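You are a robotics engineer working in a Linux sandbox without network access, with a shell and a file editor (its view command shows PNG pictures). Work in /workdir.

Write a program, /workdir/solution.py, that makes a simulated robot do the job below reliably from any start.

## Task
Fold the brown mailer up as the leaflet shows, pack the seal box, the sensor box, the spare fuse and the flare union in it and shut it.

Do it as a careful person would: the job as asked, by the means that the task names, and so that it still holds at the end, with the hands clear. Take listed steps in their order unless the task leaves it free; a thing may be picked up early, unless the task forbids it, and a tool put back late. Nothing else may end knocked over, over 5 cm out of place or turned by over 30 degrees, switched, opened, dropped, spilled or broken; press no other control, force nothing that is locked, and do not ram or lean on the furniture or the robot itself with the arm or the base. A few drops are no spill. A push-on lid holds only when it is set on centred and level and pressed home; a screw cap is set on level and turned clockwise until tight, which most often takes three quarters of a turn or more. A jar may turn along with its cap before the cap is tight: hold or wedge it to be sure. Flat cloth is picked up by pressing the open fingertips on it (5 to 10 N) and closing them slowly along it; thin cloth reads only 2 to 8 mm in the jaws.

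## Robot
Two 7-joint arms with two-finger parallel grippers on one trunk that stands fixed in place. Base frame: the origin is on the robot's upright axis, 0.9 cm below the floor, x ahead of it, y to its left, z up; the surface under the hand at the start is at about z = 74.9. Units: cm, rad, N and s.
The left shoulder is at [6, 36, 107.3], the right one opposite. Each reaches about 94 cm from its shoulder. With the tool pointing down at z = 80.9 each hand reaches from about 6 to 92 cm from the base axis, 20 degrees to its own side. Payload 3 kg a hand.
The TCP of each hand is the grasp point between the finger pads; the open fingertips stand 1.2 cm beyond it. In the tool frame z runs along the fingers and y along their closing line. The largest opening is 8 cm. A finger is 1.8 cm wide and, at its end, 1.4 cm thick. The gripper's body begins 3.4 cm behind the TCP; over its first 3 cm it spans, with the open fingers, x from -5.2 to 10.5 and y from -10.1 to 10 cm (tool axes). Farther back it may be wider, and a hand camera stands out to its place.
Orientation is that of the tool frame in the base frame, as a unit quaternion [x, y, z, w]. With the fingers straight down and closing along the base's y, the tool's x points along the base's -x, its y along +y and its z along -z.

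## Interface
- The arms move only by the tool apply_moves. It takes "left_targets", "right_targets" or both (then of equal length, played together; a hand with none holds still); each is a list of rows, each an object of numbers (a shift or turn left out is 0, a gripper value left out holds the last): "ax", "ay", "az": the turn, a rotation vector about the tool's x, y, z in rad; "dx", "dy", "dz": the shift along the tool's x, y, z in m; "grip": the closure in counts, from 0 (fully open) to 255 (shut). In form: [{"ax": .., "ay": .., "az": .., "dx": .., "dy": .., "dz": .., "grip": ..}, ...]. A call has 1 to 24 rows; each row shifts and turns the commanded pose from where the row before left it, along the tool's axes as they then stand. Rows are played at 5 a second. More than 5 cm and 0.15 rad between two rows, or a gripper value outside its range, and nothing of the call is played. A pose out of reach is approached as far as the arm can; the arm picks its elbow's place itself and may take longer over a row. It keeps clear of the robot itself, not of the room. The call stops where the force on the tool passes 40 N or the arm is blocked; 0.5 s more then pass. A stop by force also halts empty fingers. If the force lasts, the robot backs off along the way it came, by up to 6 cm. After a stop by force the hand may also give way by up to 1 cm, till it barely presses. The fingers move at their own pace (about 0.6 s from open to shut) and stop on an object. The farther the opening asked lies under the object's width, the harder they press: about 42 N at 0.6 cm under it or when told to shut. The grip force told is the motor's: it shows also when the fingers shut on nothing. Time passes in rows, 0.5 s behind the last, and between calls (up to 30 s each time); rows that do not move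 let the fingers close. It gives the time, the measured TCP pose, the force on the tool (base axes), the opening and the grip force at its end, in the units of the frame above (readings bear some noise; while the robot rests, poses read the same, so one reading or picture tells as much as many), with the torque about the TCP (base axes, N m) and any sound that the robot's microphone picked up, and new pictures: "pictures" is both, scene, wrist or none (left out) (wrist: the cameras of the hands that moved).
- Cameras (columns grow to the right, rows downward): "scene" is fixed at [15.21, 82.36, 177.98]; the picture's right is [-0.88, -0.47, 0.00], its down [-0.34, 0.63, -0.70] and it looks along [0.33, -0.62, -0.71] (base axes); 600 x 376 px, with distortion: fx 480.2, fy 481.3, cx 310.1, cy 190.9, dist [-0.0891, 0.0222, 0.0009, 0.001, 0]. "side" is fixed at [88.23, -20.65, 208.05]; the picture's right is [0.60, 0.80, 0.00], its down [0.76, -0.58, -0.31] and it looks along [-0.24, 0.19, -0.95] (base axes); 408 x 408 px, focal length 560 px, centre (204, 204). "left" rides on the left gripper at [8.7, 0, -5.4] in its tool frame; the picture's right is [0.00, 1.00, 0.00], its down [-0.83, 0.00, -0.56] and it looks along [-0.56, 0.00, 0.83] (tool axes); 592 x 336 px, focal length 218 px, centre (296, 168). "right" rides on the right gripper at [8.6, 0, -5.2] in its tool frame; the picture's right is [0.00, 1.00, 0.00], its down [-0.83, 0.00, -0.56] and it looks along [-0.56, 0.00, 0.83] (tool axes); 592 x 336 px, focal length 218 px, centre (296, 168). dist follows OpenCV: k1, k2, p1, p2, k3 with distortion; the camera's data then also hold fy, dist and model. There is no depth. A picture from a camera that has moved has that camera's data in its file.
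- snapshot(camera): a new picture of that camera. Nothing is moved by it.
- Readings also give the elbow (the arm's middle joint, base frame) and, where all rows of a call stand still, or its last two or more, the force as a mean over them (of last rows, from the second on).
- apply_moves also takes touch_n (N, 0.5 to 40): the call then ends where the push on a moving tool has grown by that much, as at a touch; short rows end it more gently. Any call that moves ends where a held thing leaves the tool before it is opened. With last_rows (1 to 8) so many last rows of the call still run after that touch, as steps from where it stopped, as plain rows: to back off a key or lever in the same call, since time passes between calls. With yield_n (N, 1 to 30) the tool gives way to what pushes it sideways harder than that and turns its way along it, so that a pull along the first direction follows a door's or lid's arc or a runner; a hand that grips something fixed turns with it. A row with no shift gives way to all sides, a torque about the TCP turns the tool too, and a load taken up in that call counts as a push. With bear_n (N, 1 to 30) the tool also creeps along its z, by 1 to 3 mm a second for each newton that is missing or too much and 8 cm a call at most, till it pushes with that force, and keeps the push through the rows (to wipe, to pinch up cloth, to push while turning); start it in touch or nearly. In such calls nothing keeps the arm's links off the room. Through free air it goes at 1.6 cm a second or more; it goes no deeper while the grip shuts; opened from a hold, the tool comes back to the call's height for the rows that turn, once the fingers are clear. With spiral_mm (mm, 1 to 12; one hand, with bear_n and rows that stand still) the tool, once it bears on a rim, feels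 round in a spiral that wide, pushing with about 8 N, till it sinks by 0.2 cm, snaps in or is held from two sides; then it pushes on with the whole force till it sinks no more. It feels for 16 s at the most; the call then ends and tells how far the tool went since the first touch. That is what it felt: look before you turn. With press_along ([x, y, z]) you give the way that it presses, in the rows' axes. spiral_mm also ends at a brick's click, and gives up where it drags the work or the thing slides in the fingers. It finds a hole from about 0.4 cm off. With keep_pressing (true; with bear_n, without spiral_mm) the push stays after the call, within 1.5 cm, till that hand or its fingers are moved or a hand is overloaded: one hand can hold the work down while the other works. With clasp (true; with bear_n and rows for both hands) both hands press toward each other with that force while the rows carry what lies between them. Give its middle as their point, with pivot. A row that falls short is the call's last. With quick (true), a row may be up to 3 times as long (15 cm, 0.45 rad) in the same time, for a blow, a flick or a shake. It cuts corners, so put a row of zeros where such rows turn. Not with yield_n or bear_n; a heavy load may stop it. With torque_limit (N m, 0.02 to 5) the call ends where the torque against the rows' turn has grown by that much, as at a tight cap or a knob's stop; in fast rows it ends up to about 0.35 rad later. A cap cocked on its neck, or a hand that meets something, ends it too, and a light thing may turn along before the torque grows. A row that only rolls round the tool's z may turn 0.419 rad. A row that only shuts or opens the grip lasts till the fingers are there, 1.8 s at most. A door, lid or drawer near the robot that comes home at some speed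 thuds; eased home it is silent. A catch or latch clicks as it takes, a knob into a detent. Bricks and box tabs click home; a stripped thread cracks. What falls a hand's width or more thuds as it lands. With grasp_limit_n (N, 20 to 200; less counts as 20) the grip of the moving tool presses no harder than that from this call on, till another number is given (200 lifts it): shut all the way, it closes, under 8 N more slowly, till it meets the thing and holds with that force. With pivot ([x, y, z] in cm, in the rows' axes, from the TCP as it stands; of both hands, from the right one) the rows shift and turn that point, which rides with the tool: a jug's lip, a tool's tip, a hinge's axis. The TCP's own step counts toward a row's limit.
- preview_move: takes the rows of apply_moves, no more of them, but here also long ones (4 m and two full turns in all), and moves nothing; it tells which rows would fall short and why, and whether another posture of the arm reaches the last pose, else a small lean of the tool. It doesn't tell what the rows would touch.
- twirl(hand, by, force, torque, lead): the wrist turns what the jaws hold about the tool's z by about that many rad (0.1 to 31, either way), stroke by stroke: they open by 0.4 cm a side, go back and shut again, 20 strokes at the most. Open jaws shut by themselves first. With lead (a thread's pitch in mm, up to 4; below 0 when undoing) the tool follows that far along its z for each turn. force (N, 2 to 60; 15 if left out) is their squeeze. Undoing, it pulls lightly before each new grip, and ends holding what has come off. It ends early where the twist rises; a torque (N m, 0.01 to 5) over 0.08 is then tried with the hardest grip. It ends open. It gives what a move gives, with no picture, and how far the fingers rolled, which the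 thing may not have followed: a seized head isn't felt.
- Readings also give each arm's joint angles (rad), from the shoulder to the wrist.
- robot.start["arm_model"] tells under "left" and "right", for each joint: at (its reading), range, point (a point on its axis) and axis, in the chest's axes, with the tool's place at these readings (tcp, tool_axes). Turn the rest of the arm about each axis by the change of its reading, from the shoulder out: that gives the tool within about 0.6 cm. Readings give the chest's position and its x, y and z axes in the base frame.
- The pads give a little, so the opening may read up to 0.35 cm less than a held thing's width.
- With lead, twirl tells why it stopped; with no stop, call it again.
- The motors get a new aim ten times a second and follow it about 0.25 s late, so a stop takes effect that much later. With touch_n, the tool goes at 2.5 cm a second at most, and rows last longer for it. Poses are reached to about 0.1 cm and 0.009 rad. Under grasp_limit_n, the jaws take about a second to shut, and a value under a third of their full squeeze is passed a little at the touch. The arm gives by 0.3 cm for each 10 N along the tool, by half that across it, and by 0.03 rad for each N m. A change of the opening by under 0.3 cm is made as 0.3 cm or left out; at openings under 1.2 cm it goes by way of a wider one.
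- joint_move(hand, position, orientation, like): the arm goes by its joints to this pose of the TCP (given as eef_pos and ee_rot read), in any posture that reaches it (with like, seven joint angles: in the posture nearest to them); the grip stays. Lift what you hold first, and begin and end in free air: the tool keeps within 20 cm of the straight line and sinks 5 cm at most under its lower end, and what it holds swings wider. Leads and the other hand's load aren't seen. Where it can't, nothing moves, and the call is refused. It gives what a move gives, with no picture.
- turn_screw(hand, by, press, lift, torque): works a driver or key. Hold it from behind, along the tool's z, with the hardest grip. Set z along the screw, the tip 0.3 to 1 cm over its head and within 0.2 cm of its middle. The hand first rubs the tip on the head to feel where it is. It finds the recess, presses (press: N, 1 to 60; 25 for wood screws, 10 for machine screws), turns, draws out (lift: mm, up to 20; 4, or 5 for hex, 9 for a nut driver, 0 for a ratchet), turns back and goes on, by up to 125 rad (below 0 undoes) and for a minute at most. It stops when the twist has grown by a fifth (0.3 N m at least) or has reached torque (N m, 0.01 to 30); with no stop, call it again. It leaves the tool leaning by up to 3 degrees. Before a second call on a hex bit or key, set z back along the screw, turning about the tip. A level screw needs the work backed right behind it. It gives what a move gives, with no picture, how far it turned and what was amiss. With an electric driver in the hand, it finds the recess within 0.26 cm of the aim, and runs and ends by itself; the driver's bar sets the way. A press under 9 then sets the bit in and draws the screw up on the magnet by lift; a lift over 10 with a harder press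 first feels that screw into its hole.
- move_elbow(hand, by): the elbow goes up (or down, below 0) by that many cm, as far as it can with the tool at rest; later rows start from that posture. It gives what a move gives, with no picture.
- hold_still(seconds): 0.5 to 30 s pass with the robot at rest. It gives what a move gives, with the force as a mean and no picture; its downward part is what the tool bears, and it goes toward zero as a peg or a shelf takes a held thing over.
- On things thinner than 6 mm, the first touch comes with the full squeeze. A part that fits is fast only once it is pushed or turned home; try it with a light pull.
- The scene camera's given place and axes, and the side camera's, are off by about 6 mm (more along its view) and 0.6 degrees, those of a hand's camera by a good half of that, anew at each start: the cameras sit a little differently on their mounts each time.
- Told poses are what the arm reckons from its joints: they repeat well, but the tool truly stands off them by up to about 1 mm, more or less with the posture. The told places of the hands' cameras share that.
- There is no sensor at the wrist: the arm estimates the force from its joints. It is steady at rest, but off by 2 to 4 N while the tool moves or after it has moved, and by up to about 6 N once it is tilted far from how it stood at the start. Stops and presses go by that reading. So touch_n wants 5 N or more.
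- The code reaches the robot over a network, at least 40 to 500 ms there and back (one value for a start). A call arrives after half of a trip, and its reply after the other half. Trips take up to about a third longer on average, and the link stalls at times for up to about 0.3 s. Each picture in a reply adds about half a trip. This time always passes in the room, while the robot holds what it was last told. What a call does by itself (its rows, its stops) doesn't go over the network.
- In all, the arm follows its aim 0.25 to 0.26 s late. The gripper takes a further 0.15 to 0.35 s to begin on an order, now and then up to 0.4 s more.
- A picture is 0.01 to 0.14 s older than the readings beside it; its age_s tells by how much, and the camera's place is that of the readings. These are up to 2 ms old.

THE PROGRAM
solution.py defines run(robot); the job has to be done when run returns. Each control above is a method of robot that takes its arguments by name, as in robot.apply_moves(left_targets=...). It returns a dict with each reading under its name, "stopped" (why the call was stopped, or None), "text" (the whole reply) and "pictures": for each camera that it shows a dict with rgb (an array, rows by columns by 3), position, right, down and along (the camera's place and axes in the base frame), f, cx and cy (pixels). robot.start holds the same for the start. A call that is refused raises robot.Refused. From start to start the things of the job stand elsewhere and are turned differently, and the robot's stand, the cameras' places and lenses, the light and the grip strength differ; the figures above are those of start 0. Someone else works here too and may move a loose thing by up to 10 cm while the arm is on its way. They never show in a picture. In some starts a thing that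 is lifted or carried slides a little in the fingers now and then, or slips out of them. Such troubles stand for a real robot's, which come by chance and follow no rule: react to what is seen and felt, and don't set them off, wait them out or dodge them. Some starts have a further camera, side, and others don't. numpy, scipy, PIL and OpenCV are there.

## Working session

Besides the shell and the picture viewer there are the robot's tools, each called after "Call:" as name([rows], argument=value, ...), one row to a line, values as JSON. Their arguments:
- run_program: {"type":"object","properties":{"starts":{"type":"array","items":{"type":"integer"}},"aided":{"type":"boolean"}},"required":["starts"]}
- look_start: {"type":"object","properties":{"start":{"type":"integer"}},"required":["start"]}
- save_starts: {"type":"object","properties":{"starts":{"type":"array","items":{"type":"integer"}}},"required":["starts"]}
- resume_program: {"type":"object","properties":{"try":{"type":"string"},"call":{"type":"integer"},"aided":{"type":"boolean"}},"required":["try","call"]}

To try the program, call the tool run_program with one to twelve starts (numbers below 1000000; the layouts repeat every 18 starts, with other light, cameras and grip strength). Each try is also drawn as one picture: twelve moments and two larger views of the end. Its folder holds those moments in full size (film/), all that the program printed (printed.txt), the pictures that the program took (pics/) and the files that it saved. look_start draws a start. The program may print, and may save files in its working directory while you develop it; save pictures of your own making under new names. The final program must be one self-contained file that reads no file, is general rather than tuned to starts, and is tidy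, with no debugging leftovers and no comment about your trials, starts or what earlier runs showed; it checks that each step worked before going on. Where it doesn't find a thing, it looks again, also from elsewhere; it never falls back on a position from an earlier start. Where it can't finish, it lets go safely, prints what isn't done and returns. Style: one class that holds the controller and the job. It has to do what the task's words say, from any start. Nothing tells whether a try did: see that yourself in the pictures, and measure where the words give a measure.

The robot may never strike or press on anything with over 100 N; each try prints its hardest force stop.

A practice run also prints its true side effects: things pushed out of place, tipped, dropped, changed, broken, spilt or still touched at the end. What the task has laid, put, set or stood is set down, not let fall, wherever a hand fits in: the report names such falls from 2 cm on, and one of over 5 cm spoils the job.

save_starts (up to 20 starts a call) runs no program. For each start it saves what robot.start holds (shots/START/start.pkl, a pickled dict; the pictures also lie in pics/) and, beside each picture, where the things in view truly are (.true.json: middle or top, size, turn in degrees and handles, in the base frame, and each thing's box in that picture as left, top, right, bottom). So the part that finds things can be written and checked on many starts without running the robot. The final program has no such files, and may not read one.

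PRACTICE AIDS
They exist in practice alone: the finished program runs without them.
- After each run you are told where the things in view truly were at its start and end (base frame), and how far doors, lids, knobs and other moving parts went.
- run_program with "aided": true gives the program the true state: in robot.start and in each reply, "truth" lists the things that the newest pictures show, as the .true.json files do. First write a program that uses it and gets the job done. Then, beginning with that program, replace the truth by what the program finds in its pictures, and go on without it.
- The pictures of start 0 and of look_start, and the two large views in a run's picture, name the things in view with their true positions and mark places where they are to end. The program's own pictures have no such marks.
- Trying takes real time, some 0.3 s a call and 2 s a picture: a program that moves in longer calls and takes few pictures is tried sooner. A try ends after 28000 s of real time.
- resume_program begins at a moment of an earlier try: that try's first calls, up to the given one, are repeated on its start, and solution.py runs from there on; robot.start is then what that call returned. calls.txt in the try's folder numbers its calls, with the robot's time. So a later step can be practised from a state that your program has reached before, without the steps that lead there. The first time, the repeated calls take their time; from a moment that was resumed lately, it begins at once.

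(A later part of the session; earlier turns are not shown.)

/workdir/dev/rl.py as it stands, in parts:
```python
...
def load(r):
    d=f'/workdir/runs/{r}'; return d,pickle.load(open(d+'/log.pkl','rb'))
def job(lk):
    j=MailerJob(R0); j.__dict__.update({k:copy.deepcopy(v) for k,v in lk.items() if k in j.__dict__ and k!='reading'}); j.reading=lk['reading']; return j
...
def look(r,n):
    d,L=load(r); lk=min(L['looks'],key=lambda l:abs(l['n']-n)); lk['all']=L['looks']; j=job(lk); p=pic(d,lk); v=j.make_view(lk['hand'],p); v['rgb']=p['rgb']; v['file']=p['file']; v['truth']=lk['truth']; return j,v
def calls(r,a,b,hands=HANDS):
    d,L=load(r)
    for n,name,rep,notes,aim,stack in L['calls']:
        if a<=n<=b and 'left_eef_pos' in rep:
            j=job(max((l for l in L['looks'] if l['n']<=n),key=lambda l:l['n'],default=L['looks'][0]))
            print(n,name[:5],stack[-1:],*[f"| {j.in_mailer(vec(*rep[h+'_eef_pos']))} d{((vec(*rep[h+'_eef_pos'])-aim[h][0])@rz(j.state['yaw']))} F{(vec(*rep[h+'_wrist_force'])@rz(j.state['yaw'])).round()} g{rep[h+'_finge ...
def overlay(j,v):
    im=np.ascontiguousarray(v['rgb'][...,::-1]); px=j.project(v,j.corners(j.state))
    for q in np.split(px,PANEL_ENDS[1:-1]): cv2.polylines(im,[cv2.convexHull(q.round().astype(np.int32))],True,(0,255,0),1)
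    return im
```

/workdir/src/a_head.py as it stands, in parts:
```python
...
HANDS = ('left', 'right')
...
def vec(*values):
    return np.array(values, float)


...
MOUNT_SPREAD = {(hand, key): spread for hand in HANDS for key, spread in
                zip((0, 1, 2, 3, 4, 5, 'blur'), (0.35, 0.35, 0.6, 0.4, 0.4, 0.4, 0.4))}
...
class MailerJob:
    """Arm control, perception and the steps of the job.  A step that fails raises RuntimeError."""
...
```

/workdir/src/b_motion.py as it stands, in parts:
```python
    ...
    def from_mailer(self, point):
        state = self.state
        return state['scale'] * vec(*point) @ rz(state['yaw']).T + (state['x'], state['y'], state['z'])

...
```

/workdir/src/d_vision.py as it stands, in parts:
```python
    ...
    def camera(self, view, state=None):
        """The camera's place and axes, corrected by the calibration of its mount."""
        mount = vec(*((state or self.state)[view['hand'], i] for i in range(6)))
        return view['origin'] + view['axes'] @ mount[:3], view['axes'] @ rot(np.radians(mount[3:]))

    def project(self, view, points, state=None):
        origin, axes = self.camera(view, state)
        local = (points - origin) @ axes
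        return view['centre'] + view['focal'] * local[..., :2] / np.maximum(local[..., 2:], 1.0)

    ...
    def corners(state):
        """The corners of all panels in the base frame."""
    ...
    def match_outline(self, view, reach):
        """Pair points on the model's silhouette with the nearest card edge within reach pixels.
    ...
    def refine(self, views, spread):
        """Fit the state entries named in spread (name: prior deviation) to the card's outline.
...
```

Call:
run_program(starts=[2,16,8,13], aided=true)

```text
start 2: the program ran to its end; ended at 781 s after 402 calls; force stops 0; side effects: none; picture: runs/038_start2/film.png
truly, at the start (base frame, cm): brown mailer middle [65.0, 10.3, 74.9], turned 62.0 degrees; seal box middle [47.2, 38.8, 75.7], turned -83.0 degrees; brown mailer inside top [64.6, 10.4, 75.1], turned 62.0 degrees; sensor box middle [66.3, 49.9, 75.7], turned -21.0 degrees; spare fuse middle [65.0, -21.3, 76.0], turned 27.0 degrees; flare union middle [42.9, -22.8, 75.7], turned -54.0 degrees; brown mailer right lid wing middle [54.8, 27.8, 74.9], turned to 0.0 degrees (shut 90.0, open 0.0); brown mailer right back ear middle [63.0, 24.8, 74.9], turned to 0.0 degrees (shut 90.0, open 0.0); brown mailer right inner wall middle [73.9, 27.4, 74.9], turned to 0.0 degrees (shut 90.0, open 0.0); brown mailer right wall top middle [72.4, 24.5, 74.9], turned to 0.0 degrees (shut 90.0, open 0.0); brown mailer right outer wall middle [70.9, 21.6, 74.9], turned to -0.0 degrees (shut 90.0, open 0.0); brown mailer left inner wall middle [56.0, -6.9, 74.9], turned to 0.0 degrees (shut 90.0, open 0.0); brown mailer lid middle [49.9, 18.2, 74.9], turned to -0.0 degrees (shut 90.0, open 0.0); brown mailer left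 front ear middle [66.9, -4.3, 74.9], turned to -0.0 degrees (shut 90.0, open 0.0); brown mailer tuck flap middle [42.7, 21.9, 74.9], turned to -0.0 degrees (shut 90.0, open 0.0); brown mailer left wall top middle [57.5, -4.0, 74.9], turned to 0.0 degrees (shut 90.0, open 0.0)
truly, at the end (base frame, cm): brown mailer middle [55.5, 1.5, 74.9], turned -91.0 degrees; seal box middle [55.0, 18.3, 75.7], turned -2.0 degrees; brown mailer inside top [55.9, 1.4, 75.1], turned -91.0 degrees; sensor box middle [66.3, 49.9, 75.7], turned -21.0 degrees; spare fuse middle [64.6, -34.4, 76.0], turned 0.0 degrees; flare union middle [56.0, -4.4, 76.0], turned -1.0 degrees; brown mailer left lid wing middle [63.4, 12.1, 86.1], turned to 0.0 degrees (shut 90.0, open 0.0); brown mailer right lid wing middle [63.0, -9.6, 86.1], turned to 0.1 degrees (shut 90.0, open 0.0); brown mailer left wall top middle [55.7, 11.0, 80.8], turned to 89.2 degrees (shut 90.0, open 0.0); brown mailer tuck flap middle [66.1, 1.2, 93.5], turned to -1.5 degrees (shut 90.0, open 0.0); brown mailer right wall top middle [55.3, -8.1, 80.9], turned to 88.9 degrees (shut 90.0, open 0.0); brown mailer left outer wall middle [55.7, 11.3, 77.9], turned to 89.5 degrees (shut 90.0, open 0.0); brown mailer left inner wall middle [55.7, 10.6, 78.0], turned to 90.1 degrees (shut 90.0, open 0.0); brown mailer left front ear middle [52.6, 11.0, 77.8], turned to 89.5 degrees (shut 90.0, open 0.0); brown mailer left back ear middle [58.9, 10.9, 77.8], turned to 89.5 degrees (shut 90.0, open 0.0); brown mailer right outer wall middle [55.3, -8.4, 77.9], turned to 89.5 degrees (shut 90.0, open 0.0)
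truly, parts that move: brown mailer right lid wing turns from 90 (shut) to 0 (open) degrees: 0 at the start, 0 to 0.2 on the way, 0.1 at the end; brown mailer right back ear turns from 90 (shut) to 0 (open) degrees: 0 at the start, -48.7 to 154.5 on the way, 89.5 at the end; brown mailer right inner wall turns from 90 (shut) to 0 (open) degrees: 0 at the start, 0 to 110.8 on the way, 90.4 at the end; brown mailer right wall top turns from 90 (shut) to 0 (open) degrees: 0 at the start, -0.1 to 99.2 on the way, 88.9 at the end; brown mailer right outer wall turns from 90 (shut) to 0 (open) degrees: -0 at the start, -0 to 90.4 on the way, 89.5 at the end; brown mailer left inner wall turns from 90 (shut) to 0 (open) degrees: 0 at the start, 0 to 110.2 on the way, 90.1 at the end; brown mailer lid turns from 90 (shut) to 0 (open) degrees: -0 at the start, -40.3 to 10.9 on the way, -20.2 at the end; brown mailer left front ear turns from 90 (shut) to 0 (open) degrees: -0 at the start, -63.6 to 147.9 on the way, 89.5 at the end
While trying to pack the seal box: stopped in row 14 (left hand): the held thing left the tool; the commanded pose is now the measured one
While trying to pack the seal box: the fingers met something beside the seal box
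While trying to pack the seal box: the fingers met something beside the seal box
While trying to pack the seal box: the fingers met something beside the seal box
While trying to pack the seal box: the fingers met something beside the seal box
While trying to pack the seal box: the fingers met something beside the seal box
Stopped: could not pack the seal box. Not done: packing it, shutting it.

start 16: the program ran to its end; ended at 750 s after 318 calls; force stops 1, the hardest at 46 N; side effects: none; picture: runs/038_start16/film.png
truly, at the start (base frame, cm): brown mailer middle [57.0, 19.2, 73.7], turned -134.0 degrees; seal box middle [46.0, 37.6, 74.4], turned -149.0 degrees; brown mailer inside top [57.3, 19.0, 73.8], turned -134.0 degrees; sensor box middle [41.5, 49.0, 74.5], turned 46.0 degrees; spare fuse middle [79.2, -9.0, 74.7], turned 109.0 degrees; flare union middle [68.9, -9.9, 74.5], turned 175.0 degrees; brown mailer left front ear middle [59.3, 33.7, 73.7], turned to -0.0 degrees (shut 90.0, open 0.0); brown mailer right inner wall middle [43.6, 5.4, 73.7], turned to 0.0 degrees (shut 90.0, open 0.0); brown mailer right back ear middle [54.8, 4.7, 73.7], turned to 0.0 degrees (shut 90.0, open 0.0); brown mailer front wall middle [50.8, 25.2, 73.7], turned to 0.0 degrees (shut 90.0, open 0.0); brown mailer right lid wing middle [61.8, -0.5, 73.7], turned to 0.0 degrees (shut 90.0, open 0.0); brown mailer right wall top middle [45.8, 7.7, 73.7], turned to 0.0 degrees (shut 90.0, open 0.0); brown mailer right outer wall middle [48.1, 10.0, 73.7], turned to -0.0 degrees (shut 90.0, open 0.0); brown mailer left outer wall middle [65.9, 28.4, 73.7], turned to -0.0 degrees (shut 90.0, open 0.0); brown mailer left wall top middle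 [68.2, 30.8, 73.7], turned to 0.0 degrees (shut 90.0, open 0.0); brown mailer left inner wall middle [70.4, 33.1, 73.7], turned to 0.0 degrees (shut 90.0, open 0.0)
truly, at the end (base frame, cm): brown mailer middle [54.5, 4.1, 73.7], turned -90.0 degrees; seal box middle [46.0, 37.6, 74.4], turned -149.0 degrees; brown mailer inside top [54.9, 4.1, 73.8], turned -90.0 degrees; sensor box middle [41.5, 49.0, 74.5], turned 46.0 degrees; spare fuse middle [77.9, -27.8, 74.7], turned -180.0 degrees; flare union middle [66.4, -32.2, 74.5], turned -180.0 degrees; brown mailer right wall top middle [54.4, -5.5, 79.6], turned to 90.0 degrees (shut 90.0, open 0.0); brown mailer right front ear middle [51.3, -5.4, 76.5], turned to 89.5 degrees (shut 90.0, open 0.0); brown mailer right lid wing middle [59.9, -6.8, 85.1], turned to 0.1 degrees (shut 90.0, open 0.0); brown mailer right outer wall middle [54.4, -5.8, 76.6], turned to 89.5 degrees (shut 90.0, open 0.0); brown mailer right inner wall middle [54.4, -5.1, 76.7], turned to 89.3 degrees (shut 90.0, open 0.0); brown mailer right back ear middle [57.5, -5.5, 76.4], turned to 89.5 degrees (shut 90.0, open 0.0); brown mailer front wall middle [48.8, 4.1, 76.6], turned to 90.0 degrees (shut 90.0, open 0.0); brown mailer left lid wing middle [60.0, 14.9, 85.1], turned to 0.0 degrees (shut 90.0, open 0.0); brown mailer lid middle [59.9, 4.0, 85.1], turned to 0.6 degrees (shut 90.0, open 0.0); brown mailer tuck flap middle [59.7, 4.0, 93.1], turned to 1.3 degrees (shut 90.0, open 0.0)
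truly, parts that move: brown mailer left front ear turns from 90 (shut) to 0 (open) degrees: -0 at the start, -63.6 to 150.5 on the way, 89.5 at the end; brown mailer right inner wall turns from 90 (shut) to 0 (open) degrees: 0 at the start, -0.1 to 104.8 on the way, 89.3 at the end; brown mailer right back ear turns from 90 (shut) to 0 (open) degrees: 0 at the start, -53.6 to 153 on the way, 89.5 at the end; brown mailer front wall turns from 90 (shut) to 0 (open) degrees: 0 at the start, 0 to 157.2 on the way, 90 at the end; brown mailer right lid wing turns from 90 (shut) to 0 (open) degrees: 0 at the start, 0 to 0.2 on the way, 0.1 at the end; brown mailer right wall top turns from 90 (shut) to 0 (open) degrees: 0 at the start, 0 to 99.2 on the way, 90 at the end; brown mailer right outer wall turns from 90 (shut) to 0 (open) degrees: -0 at the start, -0 to 90.4 on the way, 89.5 at the end; brown mailer left outer wall turns from 90 (shut) to 0 (open) degrees: -0 at the start, -0 to 90.4 on the way, 89.8 at the end
While trying to lock the left side: stopped in row 2 (left hand): the force on the tool passed its limit at 46 N (the readings are from after the stop); the commanded pose is now the measured one
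Stopped: could not lock the left side. Not done: folding the mailer, packing it, shutting it.

start 8: the program ran to its end; ended at 919 s after 469 calls; force stops 0; side effects: none; picture: runs/038_start8/film.png
truly, at the start (base frame, cm): brown mailer middle [60.7, -16.4, 74.8], turned -119.0 degrees; seal box middle [56.3, 20.6, 75.5], turned 7.0 degrees; brown mailer inside top [61.1, -16.6, 74.9], turned -119.0 degrees; sensor box middle [83.3, 1.9, 75.5], turned 54.0 degrees; spare fuse middle [65.1, -46.8, 75.8], turned -132.0 degrees; flare union middle [61.5, -38.0, 75.6], turned 167.0 degrees; brown mailer right inner wall middle [51.2, -33.2, 74.8], turned to 0.0 degrees (shut 90.0, open 0.0); brown mailer right wall top middle [52.8, -30.4, 74.8], turned to 0.0 degrees (shut 90.0, open 0.0); brown mailer right outer wall middle [54.4, -27.5, 74.8], turned to -0.0 degrees (shut 90.0, open 0.0); brown mailer right back ear middle [62.2, -31.0, 74.8], turned to 0.0 degrees (shut 90.0, open 0.0); brown mailer right front ear middle [47.5, -22.7, 74.8], turned to -0.0 degrees (shut 90.0, open 0.0); brown mailer left inner wall middle [70.2, 0.4, 74.8], turned to 0.0 degrees (shut 90.0, open 0.0); brown mailer right lid wing middle [70.3, -34.3, 74.8], turned to 0.0 degrees (shut 90.0, open 0.0); brown mailer left wall top middle [68.6, -2.4, 74.8], turned to 0.0 degrees (shut 90.0, open 0.0); brown mailer left front ear middle [59.2, -1.8, 74.8], turned to -0.0 degrees (shut 90.0, open 0.0); brown mailer left outer wall middle [67.0, -5.2, 74.8], turned to -0.0 degrees (shut 90.0, open 0.0)
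truly, at the end (base frame, cm): brown mailer middle [55.8, -2.8, 74.8], turned -88.0 degrees; seal box middle [56.1, 2.5, 75.8], turned 3.0 degrees; brown mailer inside top [56.2, -2.7, 74.9], turned -88.0 degrees; sensor box middle [56.3, -5.5, 75.8], turned 3.0 degrees; spare fuse middle [56.8, -1.5, 76.1], turned -178.0 degrees; flare union middle [56.5, -8.9, 75.9], turned -176.0 degrees; brown mailer right wall top middle [56.2, -12.3, 80.7], turned to 90.0 degrees (shut 90.0, open 0.0); brown mailer left wall top middle [55.4, 6.8, 80.7], turned to 89.8 degrees (shut 90.0, open 0.0); brown mailer right outer wall middle [56.2, -12.6, 77.8], turned to 89.5 degrees (shut 90.0, open 0.0); brown mailer right lid wing middle [56.2, -11.3, 78.3], turned to 94.8 degrees (shut 90.0, open 0.0); brown mailer right front ear middle [53.0, -12.4, 77.6], turned to 89.5 degrees (shut 90.0, open 0.0); brown mailer right inner wall middle [56.2, -11.9, 77.8], turned to 89.3 degrees (shut 90.0, open 0.0); brown mailer right back ear middle [59.3, -12.1, 77.6], turned to 89.5 degrees (shut 90.0, open 0.0); brown mailer left outer wall middle [55.4, 7.1, 77.8], turned to 89.5 degrees (shut 90.0, open 0.0); brown mailer left lid wing middle [55.6, 5.7, 78.3], turned to 95.1 degrees (shut 90.0, open 0.0); brown mailer left inner wall middle [55.5, 6.4, 77.8], turned to 89.5 degrees (shut 90.0, open 0.0)
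truly, parts that move: brown mailer right inner wall turns from 90 (shut) to 0 (open) degrees: 0 at the start, 0 to 109.1 on the way, 89.3 at the end; brown mailer right wall top turns from 90 (shut) to 0 (open) degrees: 0 at the start, -0.1 to 99.2 on the way, 90 at the end; brown mailer right outer wall turns from 90 (shut) to 0 (open) degrees: -0 at the start, -0 to 90.4 on the way, 89.5 at the end; brown mailer right back ear turns from 90 (shut) to 0 (open) degrees: 0 at the start, -52.1 to 153.2 on the way, 89.5 at the end; brown mailer right front ear turns from 90 (shut) to 0 (open) degrees: -0 at the start, -66.1 to 149 on the way, 89.5 at the end; brown mailer left inner wall turns from 90 (shut) to 0 (open) degrees: 0 at the start, -0.1 to 99.2 on the way, 89.5 at the end; brown mailer right lid wing turns from 90 (shut) to 0 (open) degrees: 0 at the start, 0 to 172 on the way, 94.8 at the end; brown mailer left wall top turns from 90 (shut) to 0 (open) degrees: 0 at the start, -0.4 to 99.1 on the way, 89.8 at the end
Stopped: could not fold the lid crease. Not done: shutting it.

start 13: the program ran to its end; ended at 566 s after 305 calls; force stops 3, the hardest at 50 N; side effects: none; picture: runs/038_start13/film.png
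truly, at the start (base frame, cm): brown mailer middle [58.5, 11.3, 73.8], turned 62.0 degrees; seal box middle [57.6, 36.4, 74.4], turned -107.0 degrees; brown mailer inside top [58.2, 11.5, 73.9], turned 62.0 degrees; sensor box middle [39.4, 39.3, 74.5], turned 120.0 degrees; spare fuse middle [44.2, -9.9, 74.8], turned 155.0 degrees; flare union middle [62.7, -12.3, 74.6], turned -22.0 degrees; brown mailer right lid wing middle [48.4, 28.9, 73.8], turned to 0.0 degrees (shut 90.0, open 0.0); brown mailer left front ear middle [60.4, -3.2, 73.8], turned to -0.0 degrees (shut 90.0, open 0.0); brown mailer right back ear middle [56.6, 25.9, 73.8], turned to 0.0 degrees (shut 90.0, open 0.0); brown mailer left inner wall middle [49.5, -5.8, 73.8], turned to 0.0 degrees (shut 90.0, open 0.0); brown mailer left wall top middle [51.0, -2.9, 73.8], turned to 0.0 degrees (shut 90.0, open 0.0); brown mailer left outer wall middle [52.5, 0.0, 73.8], turned to -0.0 degrees (shut 90.0, open 0.0); brown mailer lid middle [43.4, 19.3, 73.8], turned to -0.0 degrees (shut 90.0, open 0.0); brown mailer tuck flap middle [36.3, 23.0, 73.8], turned to -0.0 degrees (shut 90.0, open 0.0); brown mailer right wall top middle [66.0, 25.6, 73.8], turned to 0.0 degrees (shut 90.0, open 0.0); brown mailer right inner wall middle [67.5, 28.4, 73.8], turned to 0.0 degrees (shut 90.0, open 0.0)
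truly, at the end (base frame, cm): brown mailer middle [55.1, 1.7, 73.8], turned -90.0 degrees; seal box middle [51.1, 43.5, 74.4], turned -180.0 degrees; brown mailer inside top [55.5, 1.7, 73.9], turned -90.0 degrees; sensor box middle [39.4, 39.3, 74.5], turned 120.0 degrees; spare fuse middle [47.4, -33.2, 74.8], turned 180.0 degrees; flare union middle [54.4, -41.6, 74.6], turned 1.0 degrees; brown mailer left lid wing middle [60.4, 12.5, 85.2], turned to 0.1 degrees (shut 90.0, open 0.0); brown mailer right lid wing middle [60.3, -9.2, 85.2], turned to 2.8 degrees (shut 90.0, open 0.0); brown mailer tuck flap middle [60.0, 1.6, 93.2], turned to 1.4 degrees (shut 90.0, open 0.0); brown mailer right inner wall middle [55.0, -10.2, 80.1], turned to 58.4 degrees (shut 90.0, open 0.0); brown mailer right wall top middle [55.0, -12.5, 78.1], turned to 44.2 degrees (shut 90.0, open 0.0); brown mailer left inner wall middle [55.1, 21.0, 74.0], turned to 1.0 degrees (shut 90.0, open 0.0); brown mailer left front ear middle [48.0, 13.2, 76.6], turned to -35.8 degrees (shut 90.0, open 0.0); brown mailer right outer wall middle [55.0, -10.4, 75.8], turned to 42.5 degrees (shut 90.0, open 0.0); brown mailer lid middle [60.4, 1.6, 85.2], turned to 1.3 degrees (shut 90.0, open 0.0); brown mailer left back ear middle [61.9, 13.3, 76.6], turned to -29.6 degrees (shut 90.0, open 0.0)
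truly, parts that move: brown mailer right lid wing turns from 90 (shut) to 0 (open) degrees: 0 at the start, 0 to 3 on the way, 2.8 at the end; brown mailer left front ear turns from 90 (shut) to 0 (open) degrees: -0 at the start, -64.3 to -0 on the way, -35.8 at the end; brown mailer right back ear turns from 90 (shut) to 0 (open) degrees: 0 at the start, -55.1 to 152.2 on the way, 87.6 at the end; brown mailer left inner wall turns from 90 (shut) to 0 (open) degrees: 0 at the start, 0 to 1 on the way, 1 at the end; brown mailer left wall top turns from 90 (shut) to 0 (open) degrees: 0 at the start, -0.3 to 1.3 on the way, 1.3 at the end; brown mailer left outer wall turns from 90 (shut) to 0 (open) degrees: -0 at the start, -0 to 3.4 on the way, 0.8 at the end; brown mailer lid turns from 90 (shut) to 0 (open) degrees: -0 at the start, -7.8 to 11.3 on the way, 1.3 at the end; brown mailer tuck flap turns from 90 (shut) to 0 (open) degrees: -0 at the start, -0 to 3.3 on the way, 1.4 at the end
While trying to lock the right side: stopped in row 3 (right hand): the force on the tool passed its limit at 40 N (the readings are from after the stop); the commanded pose is now the measured one
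While trying to lock the right side: stopped in row 22 (right hand): the force on the tool passed its limit at 49 N (the readings are from after the stop); the commanded pose is now the measured one
While trying to lock the right side: stopped in row 22 (right hand): the force on the tool passed its limit at 50 N (the readings are from after the stop); the commanded pose is now the measured one
Stopped: could not lock the right side. Not done: folding the mailer, packing it, shutting it.
```

```bash
cd /workdir; python dev/sum.py 038
```

```text
##### 038_start13 305 t566 real 852 cpu 12
227 t443 !! stopped in row 3 (right hand): the force on the tool passed its limit at 40 N  ['<lambda>:1380', 'roll_side:1198
239 t456 fit 0.79 (55.0,1.8,-90.0) err -0.10 0.08 -0.07 0.0 tilt 0 row=107/51 rwt=0/44 riw=0/58
247 t465 fit 0.68 (55.0,1.9,-90.2) err -0.12 0.24 -0.07 -0.2 tilt 0
259 t497 !! stopped in row 22 (right hand): the force on the tool passed its limit at 49 N  ['<lambda>:1380', 'roll_side:119
271 t511 fit 0.86 (54.9,1.7,-90.3) err -0.15 0.06 -0.07 -0.3 tilt 0 row=107/44 rwt=0/44 riw=0/58
279 t520 fit 0.69 (54.8,1.8,-90.6) err -0.09 0.20 -0.07 -0.6 tilt 0
291 t552 !! stopped in row 22 (right hand): the force on the tool passed its limit at 50 N  ['<lambda>:1380', 'roll_side:119
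303 t566 fit 0.85 (55.0,1.7,-90.3) err -0.15 -0.03 -0.07 -0.3 tilt 0 row=107/42 rwt=0/44 riw=0/58
303 t566 !! could not lock the right side ['run:1400', 'fold_box:1380']
   bw=32 fw=93 bw=93 rbe=90 rfe=90/90 | end fw=89 bw=90 l=3/1 lfe=-34/-36 lbe=-28/-30 rfe=90 rbe=90 rlw=0/3 row=107/42 rwt=0/44 riw=0/58 | F raise_front:29 raise_back:28 | confirm (0.72, 0.05, '12') (0.74, 0.27, '145')
##### 038_start16 318 t750 real 1266 cpu 12
236 t576 !! stopped in row 2 (left hand): the force on the tool passed its limit at 46 N  ['<lambda>:1380', 'roll_side:1198'
248 t593 fit 0.93 (54.5,4.1,-90.4) err -0.17 0.06 -0.03 -0.4 tilt 0 low=118/90 lwt=0/70 liw=0/107
312 t741 !! could not lock the left side ['run:1400', 'fold_box:1380']
   bw=32 fw=97/94 bw=93 rbe=90 rfe=90/90 lbe=90 lfe=90/89 | end l=3/1 lfe=90/90 lbe=90 low=90 lwt=90 liw=90 | F raise_front:29 | confirm (0.66, 0.18, '103') (0.79, 0.2, '124')
##### 038_start2 402 t779 real 1127 cpu 19
230 t489 fit 0.59 (55.1,1.2,-88.3) err 0.14 0.04 0.09 1.7 tilt 0
232 t491 fit 0.51 (55.5,1.3,-90.6) err 0.55 0.12 0.09 -0.6 tilt 0
234 t494 fit 0.56 (55.2,1.3,-88.4) err 0.17 0.07 0.09 1.6 tilt 0
236 t496 fit 0.52 (55.6,1.3,-90.6) err 0.56 0.13 0.09 -0.6 tilt 0
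248 t517 fit 0.67 (55.5,1.2,-90.8) err -0.01 0.15 0.09 0.2 tilt 0
284 t626 fit 0.58 (55.6,1.3,-92.8) err 0.06 0.25 0.09 -1.8 tilt 0
286 t628 fit 0.67 (55.5,1.3,-91.6) err -0.02 0.16 0.09 -0.6 tilt 0
327 t697 !! stopped in row 14 (left hand): the held thing left the tool; the commanded pose is now the measured one ['<lambda>:1387', 'pack:905']
340 t711 !! the fingers met something beside the seal box ['<lambda>:1387', 'pack:902', 'pick:825']
353 t726 !! the fingers met something beside the seal box ['<lambda>:1387', 'pack:902', 'pick:825']
366 t742 !! the fingers met something beside the seal box ['<lambda>:1387', 'pack:902', 'pick:825']
379 t757 !! the fingers met something beside the seal box ['<lambda>:1387', 'pack:902', 'pick:825']
392 t772 !! the fingers met something beside the seal box ['<lambda>:1387', 'pack:902', 'pick:825']
400 t779 !! could not pack the seal box ['run:1400', 'pack_box:1387']
   bw=32 fw=95 bw=91 rbe=90 rfe=91/90 lbe=89 lfe=91/87 | end l=-23 | F | confirm (0.61, 0.16, '151') (0.7, 0.68, '244')
##### 038_start8 469 t918 real 1386 cpu 27
198 t394 fit 0.74 (55.3,-2.9,-90.1) err 0.28 0.07 0.01 -0.1 tilt 0
209 t411 fit 0.74 (55.3,-2.8,-90.4) err -0.03 0.19 0.01 -0.4 tilt 0
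218 t445 fit 0.74 (55.2,-2.9,-90.4) err -0.07 0.14 0.01 -0.4 tilt 0
219 t445 fit 0.74 (55.2,-2.9,-90.4) err -0.05 0.13 0.01 -0.4 tilt 0
247 t515 fit 0.65 (55.3,-2.9,-91.5) err 0.09 0.13 0.01 -1.5 tilt 0
259 t537 fit 0.71 (55.3,-3.0,-89.9) err 0.06 0.04 0.01 0.1 tilt 0
277 t562 fit 0.71 (55.3,-2.7,-90.1) err -0.02 -0.02 0.01 -0.1 tilt 0
279 t562 fit 0.70 (55.3,-2.7,-90.0) err -0.01 -0.01 0.01 -0.0 tilt 0
297 t587 fit 0.70 (55.3,-2.7,-90.1) err -0.03 0.04 0.01 -0.1 tilt 0
299 t587 fit 0.72 (55.3,-2.7,-90.0) err -0.02 0.01 0.01 -0.0 tilt 0
317 t613 fit 0.72 (55.3,-2.6,-90.1) err -0.01 0.06 0.01 -0.1 tilt 0
319 t613 fit 0.71 (55.3,-2.6,-90.1) err 0.00 0.07 0.01 -0.1 tilt 0
337 t640 fit 0.71 (55.3,-2.6,-90.1) err -0.00 0.07 0.01 -0.1 tilt 0
339 t640 fit 0.71 (55.3,-2.6,-90.0) err -0.02 0.07 0.01 -0.0 tilt 0
382 t725 fit 0.77 (55.3,-2.4,-89.6) err 0.03 0.07 0.01 0.4 tilt 0 tf=-8/-1
389 t733 fit 0.84 (55.4,-2.4,-89.3) err 0.07 0.07 0.01 0.7 tilt 0 tf=-8/-1
400 t767 fit 0.85 (55.5,-2.5,-89.0) err 0.09 0.06 0.01 0.0 tilt 0 l=-27/-18 tf=65/53
401 t767 fit 0.87 (55.5,-2.5,-89.1) err 0.09 0.09 0.01 -0.1 tilt 0 l=-28/-18 tf=71/53
422 t812 fit 0.90 (55.4,-2.5,-89.3) err 0.14 0.06 0.01 0.7 tilt 0 l=78/91
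428 t828 fit 0.91 (55.7,-2.7,-88.2) err 0.02 0.03 0.01 -0.2 tilt 0 l=78/92
448 t869 fit 0.91 (55.7,-2.7,-88.0) err 0.14 0.05 0.01 0.0 tilt 0 l=79/92
454 t886 fit 0.90 (55.9,-2.7,-87.7) err 0.14 0.02 0.01 0.3 tilt 0 l=78/92
467 t918 !! could not fold the lid crease ['run:1400', 'shut_box:1394', 'bend:1368']
   bw=32 fw=93/94 bw=92 rbe=90 rfe=91/88 lbe=90 lfe=91/89 llw=96 rlw=93 tf=65/53 | end l=81 tf=92 llw=90/95 rlw=90/95 | F | confirm (0.63, 0.07, '105') (0.78, 0.3, '205')
```

```bash
cd /workdir/dev; python - <<'E'
from rl import *
calls('038_start13',222,227,['right']); calls('038_start16',230,236,['left'])
ims=[]
for r,n in (('038_start2',230),('038_start2',286),('038_start8',299),('038_start8',422)):
    j,v=look(r,n); c=j.project(v,j.from_mailer((0,2,4))).astype(int); x0=np.clip(c[0]-130,0,332); y0=np.clip(c[1]-100,0,116); sl=np.s_[y0:y0+220,x0:x0+260]
    ims.append(np.vstack([v['rgb'][...,::-1][sl],cv2.cvtColor(np.clip(v['chroma'][...,0]*400,0,255).astype(np.uint8),8)[sl],np.where(v['card'][...,None]>0,overlay(j,v),overlay(j,v)//3+np.uint8((100,0,0)))[sl]]))
cv2.imwrite('../v/a.png',cv2.resize(np.hstack(ims),None,fx=1.3,fy=1.3))
E
```

```text
222 apply ['roll_side'] | [21.06  1.96  5.53] d[-0.05 -0.02 -0.01] F[ 2.  0. -2.] g4.49
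223 apply ['roll_side'] | [12.71 -1.2  11.86] d[ 0.02  0.02 -0.03] F[2. 0. 0.] g4.66
224 apply ['roll_side'] | [ 7.78 -1.22  4.14] d[ 0.01 -0.01  0.08] F[-1. -1.  4.] g4.68
225 apply ['roll_side'] | [ 7.7  -1.18  3.64] d[-0.07  0.03  0.06] F[-1.  1.  4.] g4.68
226 apply ['lock_side'] | [ 9.25 -1.18  3.61] d[-0.03  0.03  0.03] F[-3. -1.  1.] g2.83
227 apply ['lock_side'] | [ 9.54 -1.21  3.4 ] d[0.16 0.   0.07] F[-1. -1.  2.] g0.9 stopped in row 3 (right hand): the force on the tool passed 
230 apply ['roll_side'] | [-7.84 -1.14  4.16] d[-0.03  0.09  0.09] F[1. 1. 2.] g4.59
231 apply ['roll_side'] | [-7.77 -1.21  3.69] d[0.04 0.02 0.11] F[1. 0. 2.] g4.62
232 apply ['lock_side'] | [-9.1  -1.18  3.66] d[0.21 0.06 0.08] F[6. 0. 0.] g2.74
233 apply ['lock_side'] | [-9.48 -1.06  3.81] d[-0.07  0.18  0.48] F[-3. -2. 12.] g0.92
234 apply ['lock_side'] | [-9.48 -1.05  3.8 ] d[-0.02  0.19  1.02] F[-4. -6. 25.] g0.92
235 apply ['lock_side'] | [-9.5  -1.04  3.8 ] d[-0.04  0.2   1.02] F[-0. -0. -1.] g1.22
236 apply ['lock_side'] | [-9.4  -1.15  3.27] d[0.11 0.09 0.89] F[-1.  2.  0.] g1.22 stopped in row 2 (left hand): the force on the tool passed i
```

View /workdir/v/a.png

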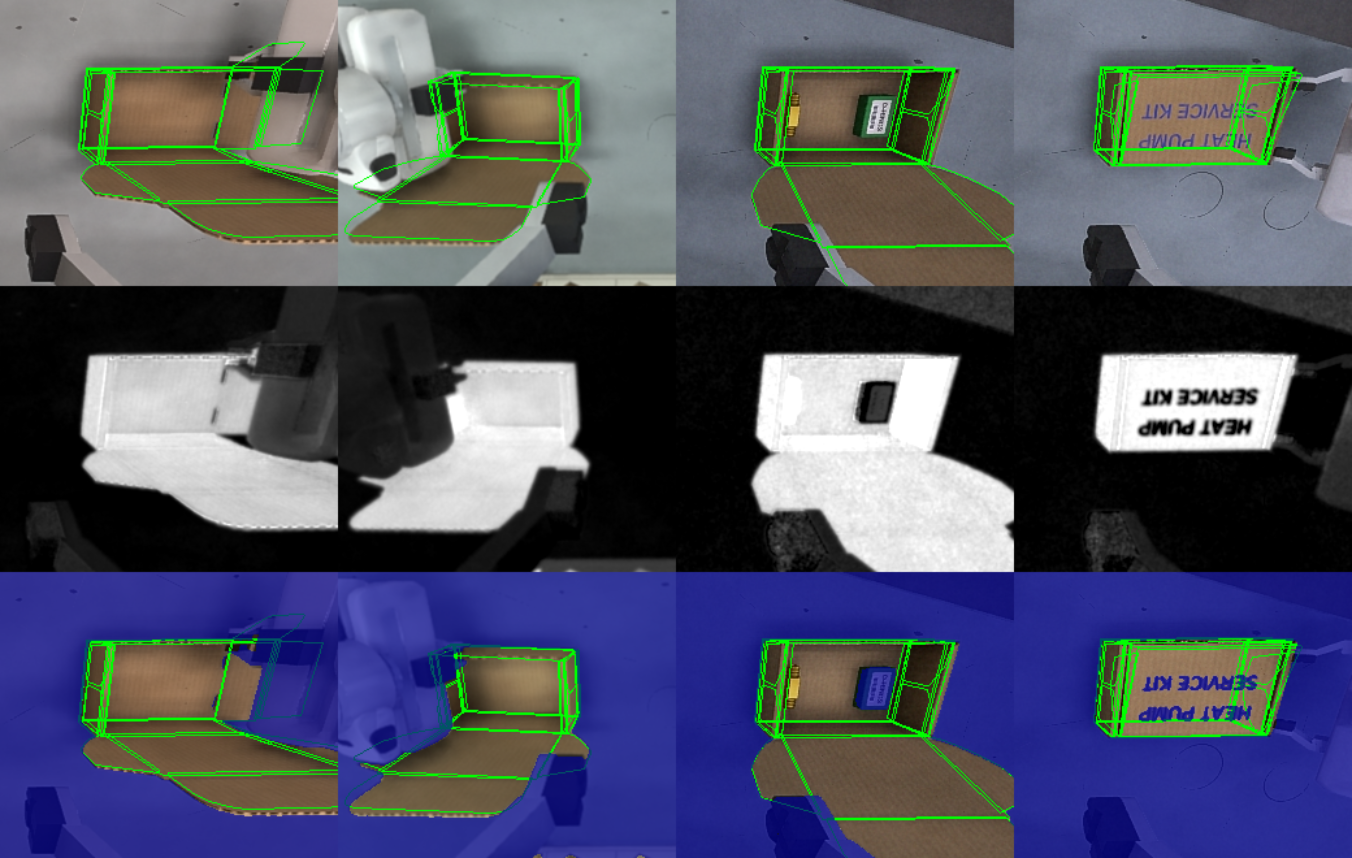

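```bash
cd /workdir/dev; python - <<'E'
from rl import *
for r in ('036_start3','037_start0','037_start5','038_start2','038_start8','038_start13','038_start16'):
    d,L=load(r); st=L['looks'][-1]['state']
    for h in HANDS:
        p=json.load(open(sorted(glob.glob(f'{d}/pics/*_{h}.json'))[3]))
        print(r,h,{k:v for k,v in p.items() if k not in('position','right','down','along','age_s')} if r=='038_start2' else (p['f'],p['cx'],p['cy'],p.get('dist')),vec(*[st[h,k] for k in (0,1,2,3,4,5,'blur')]),round(st['scale'],4))
E
```

```text
036_start3 left (217.6, 296.0, 168.0, None) [ 0.15  0.13  0.09 -0.08 -0.54 -0.04 -0.25] 1.0025
036_start3 right (217.6, 296.0, 168.0, None) [-0.11  0.2  -0.22 -0.17 -0.1   0.42 -0.46] 1.0025
037_start0 left (217.6, 296.0, 168.0, None) [-0.06 -0.04  0.26 -0.03  0.23  0.11 -0.78] 1.0007
037_start0 right (217.6, 296.0, 168.0, None) [ 0.4  -0.31 -1.2   0.1   0.15 -0.22 -0.7 ] 1.0007
037_start5 left (217.6, 296.0, 168.0, None) [ 0.2   0.26  0.01  0.33 -0.02  0.09 -0.79] 1.0012
037_start5 right (217.6, 296.0, 168.0, None) [-0.11 -0.71 -0.9  -0.04  0.13  0.08 -0.68] 1.0012
038_start2 left {'f': 217.6, 'cx': 296.0, 'cy': 168.0} [ 0.17 -0.4   0.02 -0.37 -0.08 -0.06 -0.66] 1.0025
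038_start2 right {'f': 217.6, 'cx': 296.0, 'cy': 168.0} [ 0.07 -0.11 -0.74 -0.02  0.32  0.24 -0.65] 1.0025
038_start8 left (217.6, 296.0, 168.0, None) [ 0.27 -0.09 -0.05  0.63 -0.11 -0.11 -0.35] 1.001
038_start8 right (217.6, 296.0, 168.0, None) [-0.12  0.07  0.32 -0.15  0.54  0.08 -0.42] 1.001
038_start13 left (217.6, 296.0, 168.0, None) [-0.37 -0.13 -0.33 -0.31  0.04  0.05 -0.61] 1.0021
038_start13 right (217.6, 296.0, 168.0, None) [ 0.06 -0.07 -0.58  0.03  0.1   0.35 -0.87] 1.0021
038_start16 left (217.6, 296.0, 168.0, None) [ 0.    0.07 -0.32  0.12  0.16  0.1  -0.45] 1.001
038_start16 right (217.6, 296.0, 168.0, None) [-0.46  0.06 -0.15 -0.15  0.22  0.23 -1.04] 1.001
```

```bash
cd /workdir/dev; cat > cal.py <<'E'
from rl import *
def project(s,view,points,state=None):
    st=state or s.state; h=view['hand']; o,A=s.camera(view,state); l=(points-o)@A; u=l[...,:2]/np.maximum(l[...,2:],1.)
    return view['centre']+(st.get((h,'cx'),0),st.get((h,'cy'),0))+view['focal']*(1+st.get((h,'f'),0))*u*(1+st.get((h,'k'),0)*np.minimum((u*u).sum(-1,keepdims=True),4))
MailerJob.project=project
for r in sys.argv[1:]:
    d,L=load(r); ns=[l['n'] for l in L['looks'][:6]]; V=[look(r,n)[1] for n in ns]; print(r)
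    for extra in ({},{'f':.03},{'f':.03,'k':.03},{'f':.03,'k':.03,'cx':5,'cy':5}):
        j=job(L['looks'][9]); ex={(h,k):v for h in HANDS for k,v in extra.items()}; j.state.update(dict.fromkeys(ex,0.))
        for _ in range(2): fit=j.refine(V,{'x':3,'y':3,'yaw':8,**MOUNT_SPREAD,**ex,'z':.03,'scale':.003})
        res=np.concatenate([((j.project(v,w@j.corners(j.state))-e)*n).sum(1)+j.state[v['hand'],'blur'] for v in V for w,n,e,_ in [j.match_outline(v,3)]])
        print('  ',round(fit,2),np.median(abs(res)).round(3),round(j.state['scale'],4),*[str(vec(*[j.state[h,k] for k in (0,1,2,3,4,5)]))+str(vec(*[j.state[h,k]*(100 if k in 'fk' else 1) for k in extra])) for h in HANDS])
E
python cal.py 038_start2 038_start8 037_start5
```

```text
038_start2
   0.98 0.261 1.0039 [ 0.19 -0.41 -0.02 -0.39 -0.1  -0.06][] [ 0.06 -0.11 -0.77 -0.02  0.31  0.25][]
   0.98 0.254 1.0045 [ 0.17 -0.39  0.04 -0.36 -0.08 -0.09][-0.21] [-0.03 -0.17 -1.13 -0.11  0.43  0.22][1.1]
   0.98 0.238 1.004 [ 0.1  -0.45  0.05 -0.44  0.03 -0.08][ 0.04 -0.61] [-0.05 -0.12 -1.04 -0.05  0.48  0.22][0.84 0.12]
   0.98 0.237 1.0037 [ 0.17 -0.42  0.03 -0.51  0.18 -0.09][ 0.14 -0.88  1.01  0.4 ] [-0.1  -0.09 -1.06 -0.11  0.38  0.26][ 0.9  -0.   -0.65  0.47]
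038_start8
   0.96 0.251 1.002 [ 0.29 -0.09 -0.07  0.64 -0.1  -0.13][] [-0.16  0.08  0.3  -0.16  0.58  0.07][]
   0.96 0.249 1.0022 [ 0.35 -0.16 -0.4   0.51 -0.21 -0.09][1.05] [-0.14  0.08  0.3  -0.14  0.57  0.09][-0.01]
   0.96 0.24 1.0017 [ 0.46 -0.18 -0.33  0.48 -0.38 -0.1 ][0.9  0.32] [-0.15  0.1   0.31 -0.13  0.59  0.12][-0.13  0.29]
   0.96 0.242 1.0015 [ 0.41 -0.26 -0.19  0.62 -0.35 -0.  ][ 0.72  0.18  0.13 -1.17] [ 0.04  0.01  0.26 -0.14  0.84  0.11][-0.26  1.28  2.17 -0.22]
037_start5
   0.97 0.253 1.0023 [ 0.21  0.27 -0.01  0.33 -0.02  0.1 ][] [-0.11 -0.72 -0.93 -0.05  0.12  0.09][]
   0.96 0.247 1.0023 [ 0.28  0.19 -0.38  0.19 -0.13  0.14][1.18] [-0.06 -0.68 -0.75  0.02  0.07  0.12][-0.54]
   0.97 0.247 1.0022 [ 0.35  0.21 -0.33  0.22 -0.22  0.13][1.   0.17] [-0.05 -0.69 -0.76 -0.01  0.05  0.13][-0.44 -0.14]
   0.96 0.255 1.0014 [ 0.38  0.07 -0.16  0.37 -0.2   0.22][ 0.84  0.04  0.52 -1.58] [ 0.1  -0.78 -0.81  0.    0.25  0.1 ][-0.47  0.37  1.68 -0.4 ]
```

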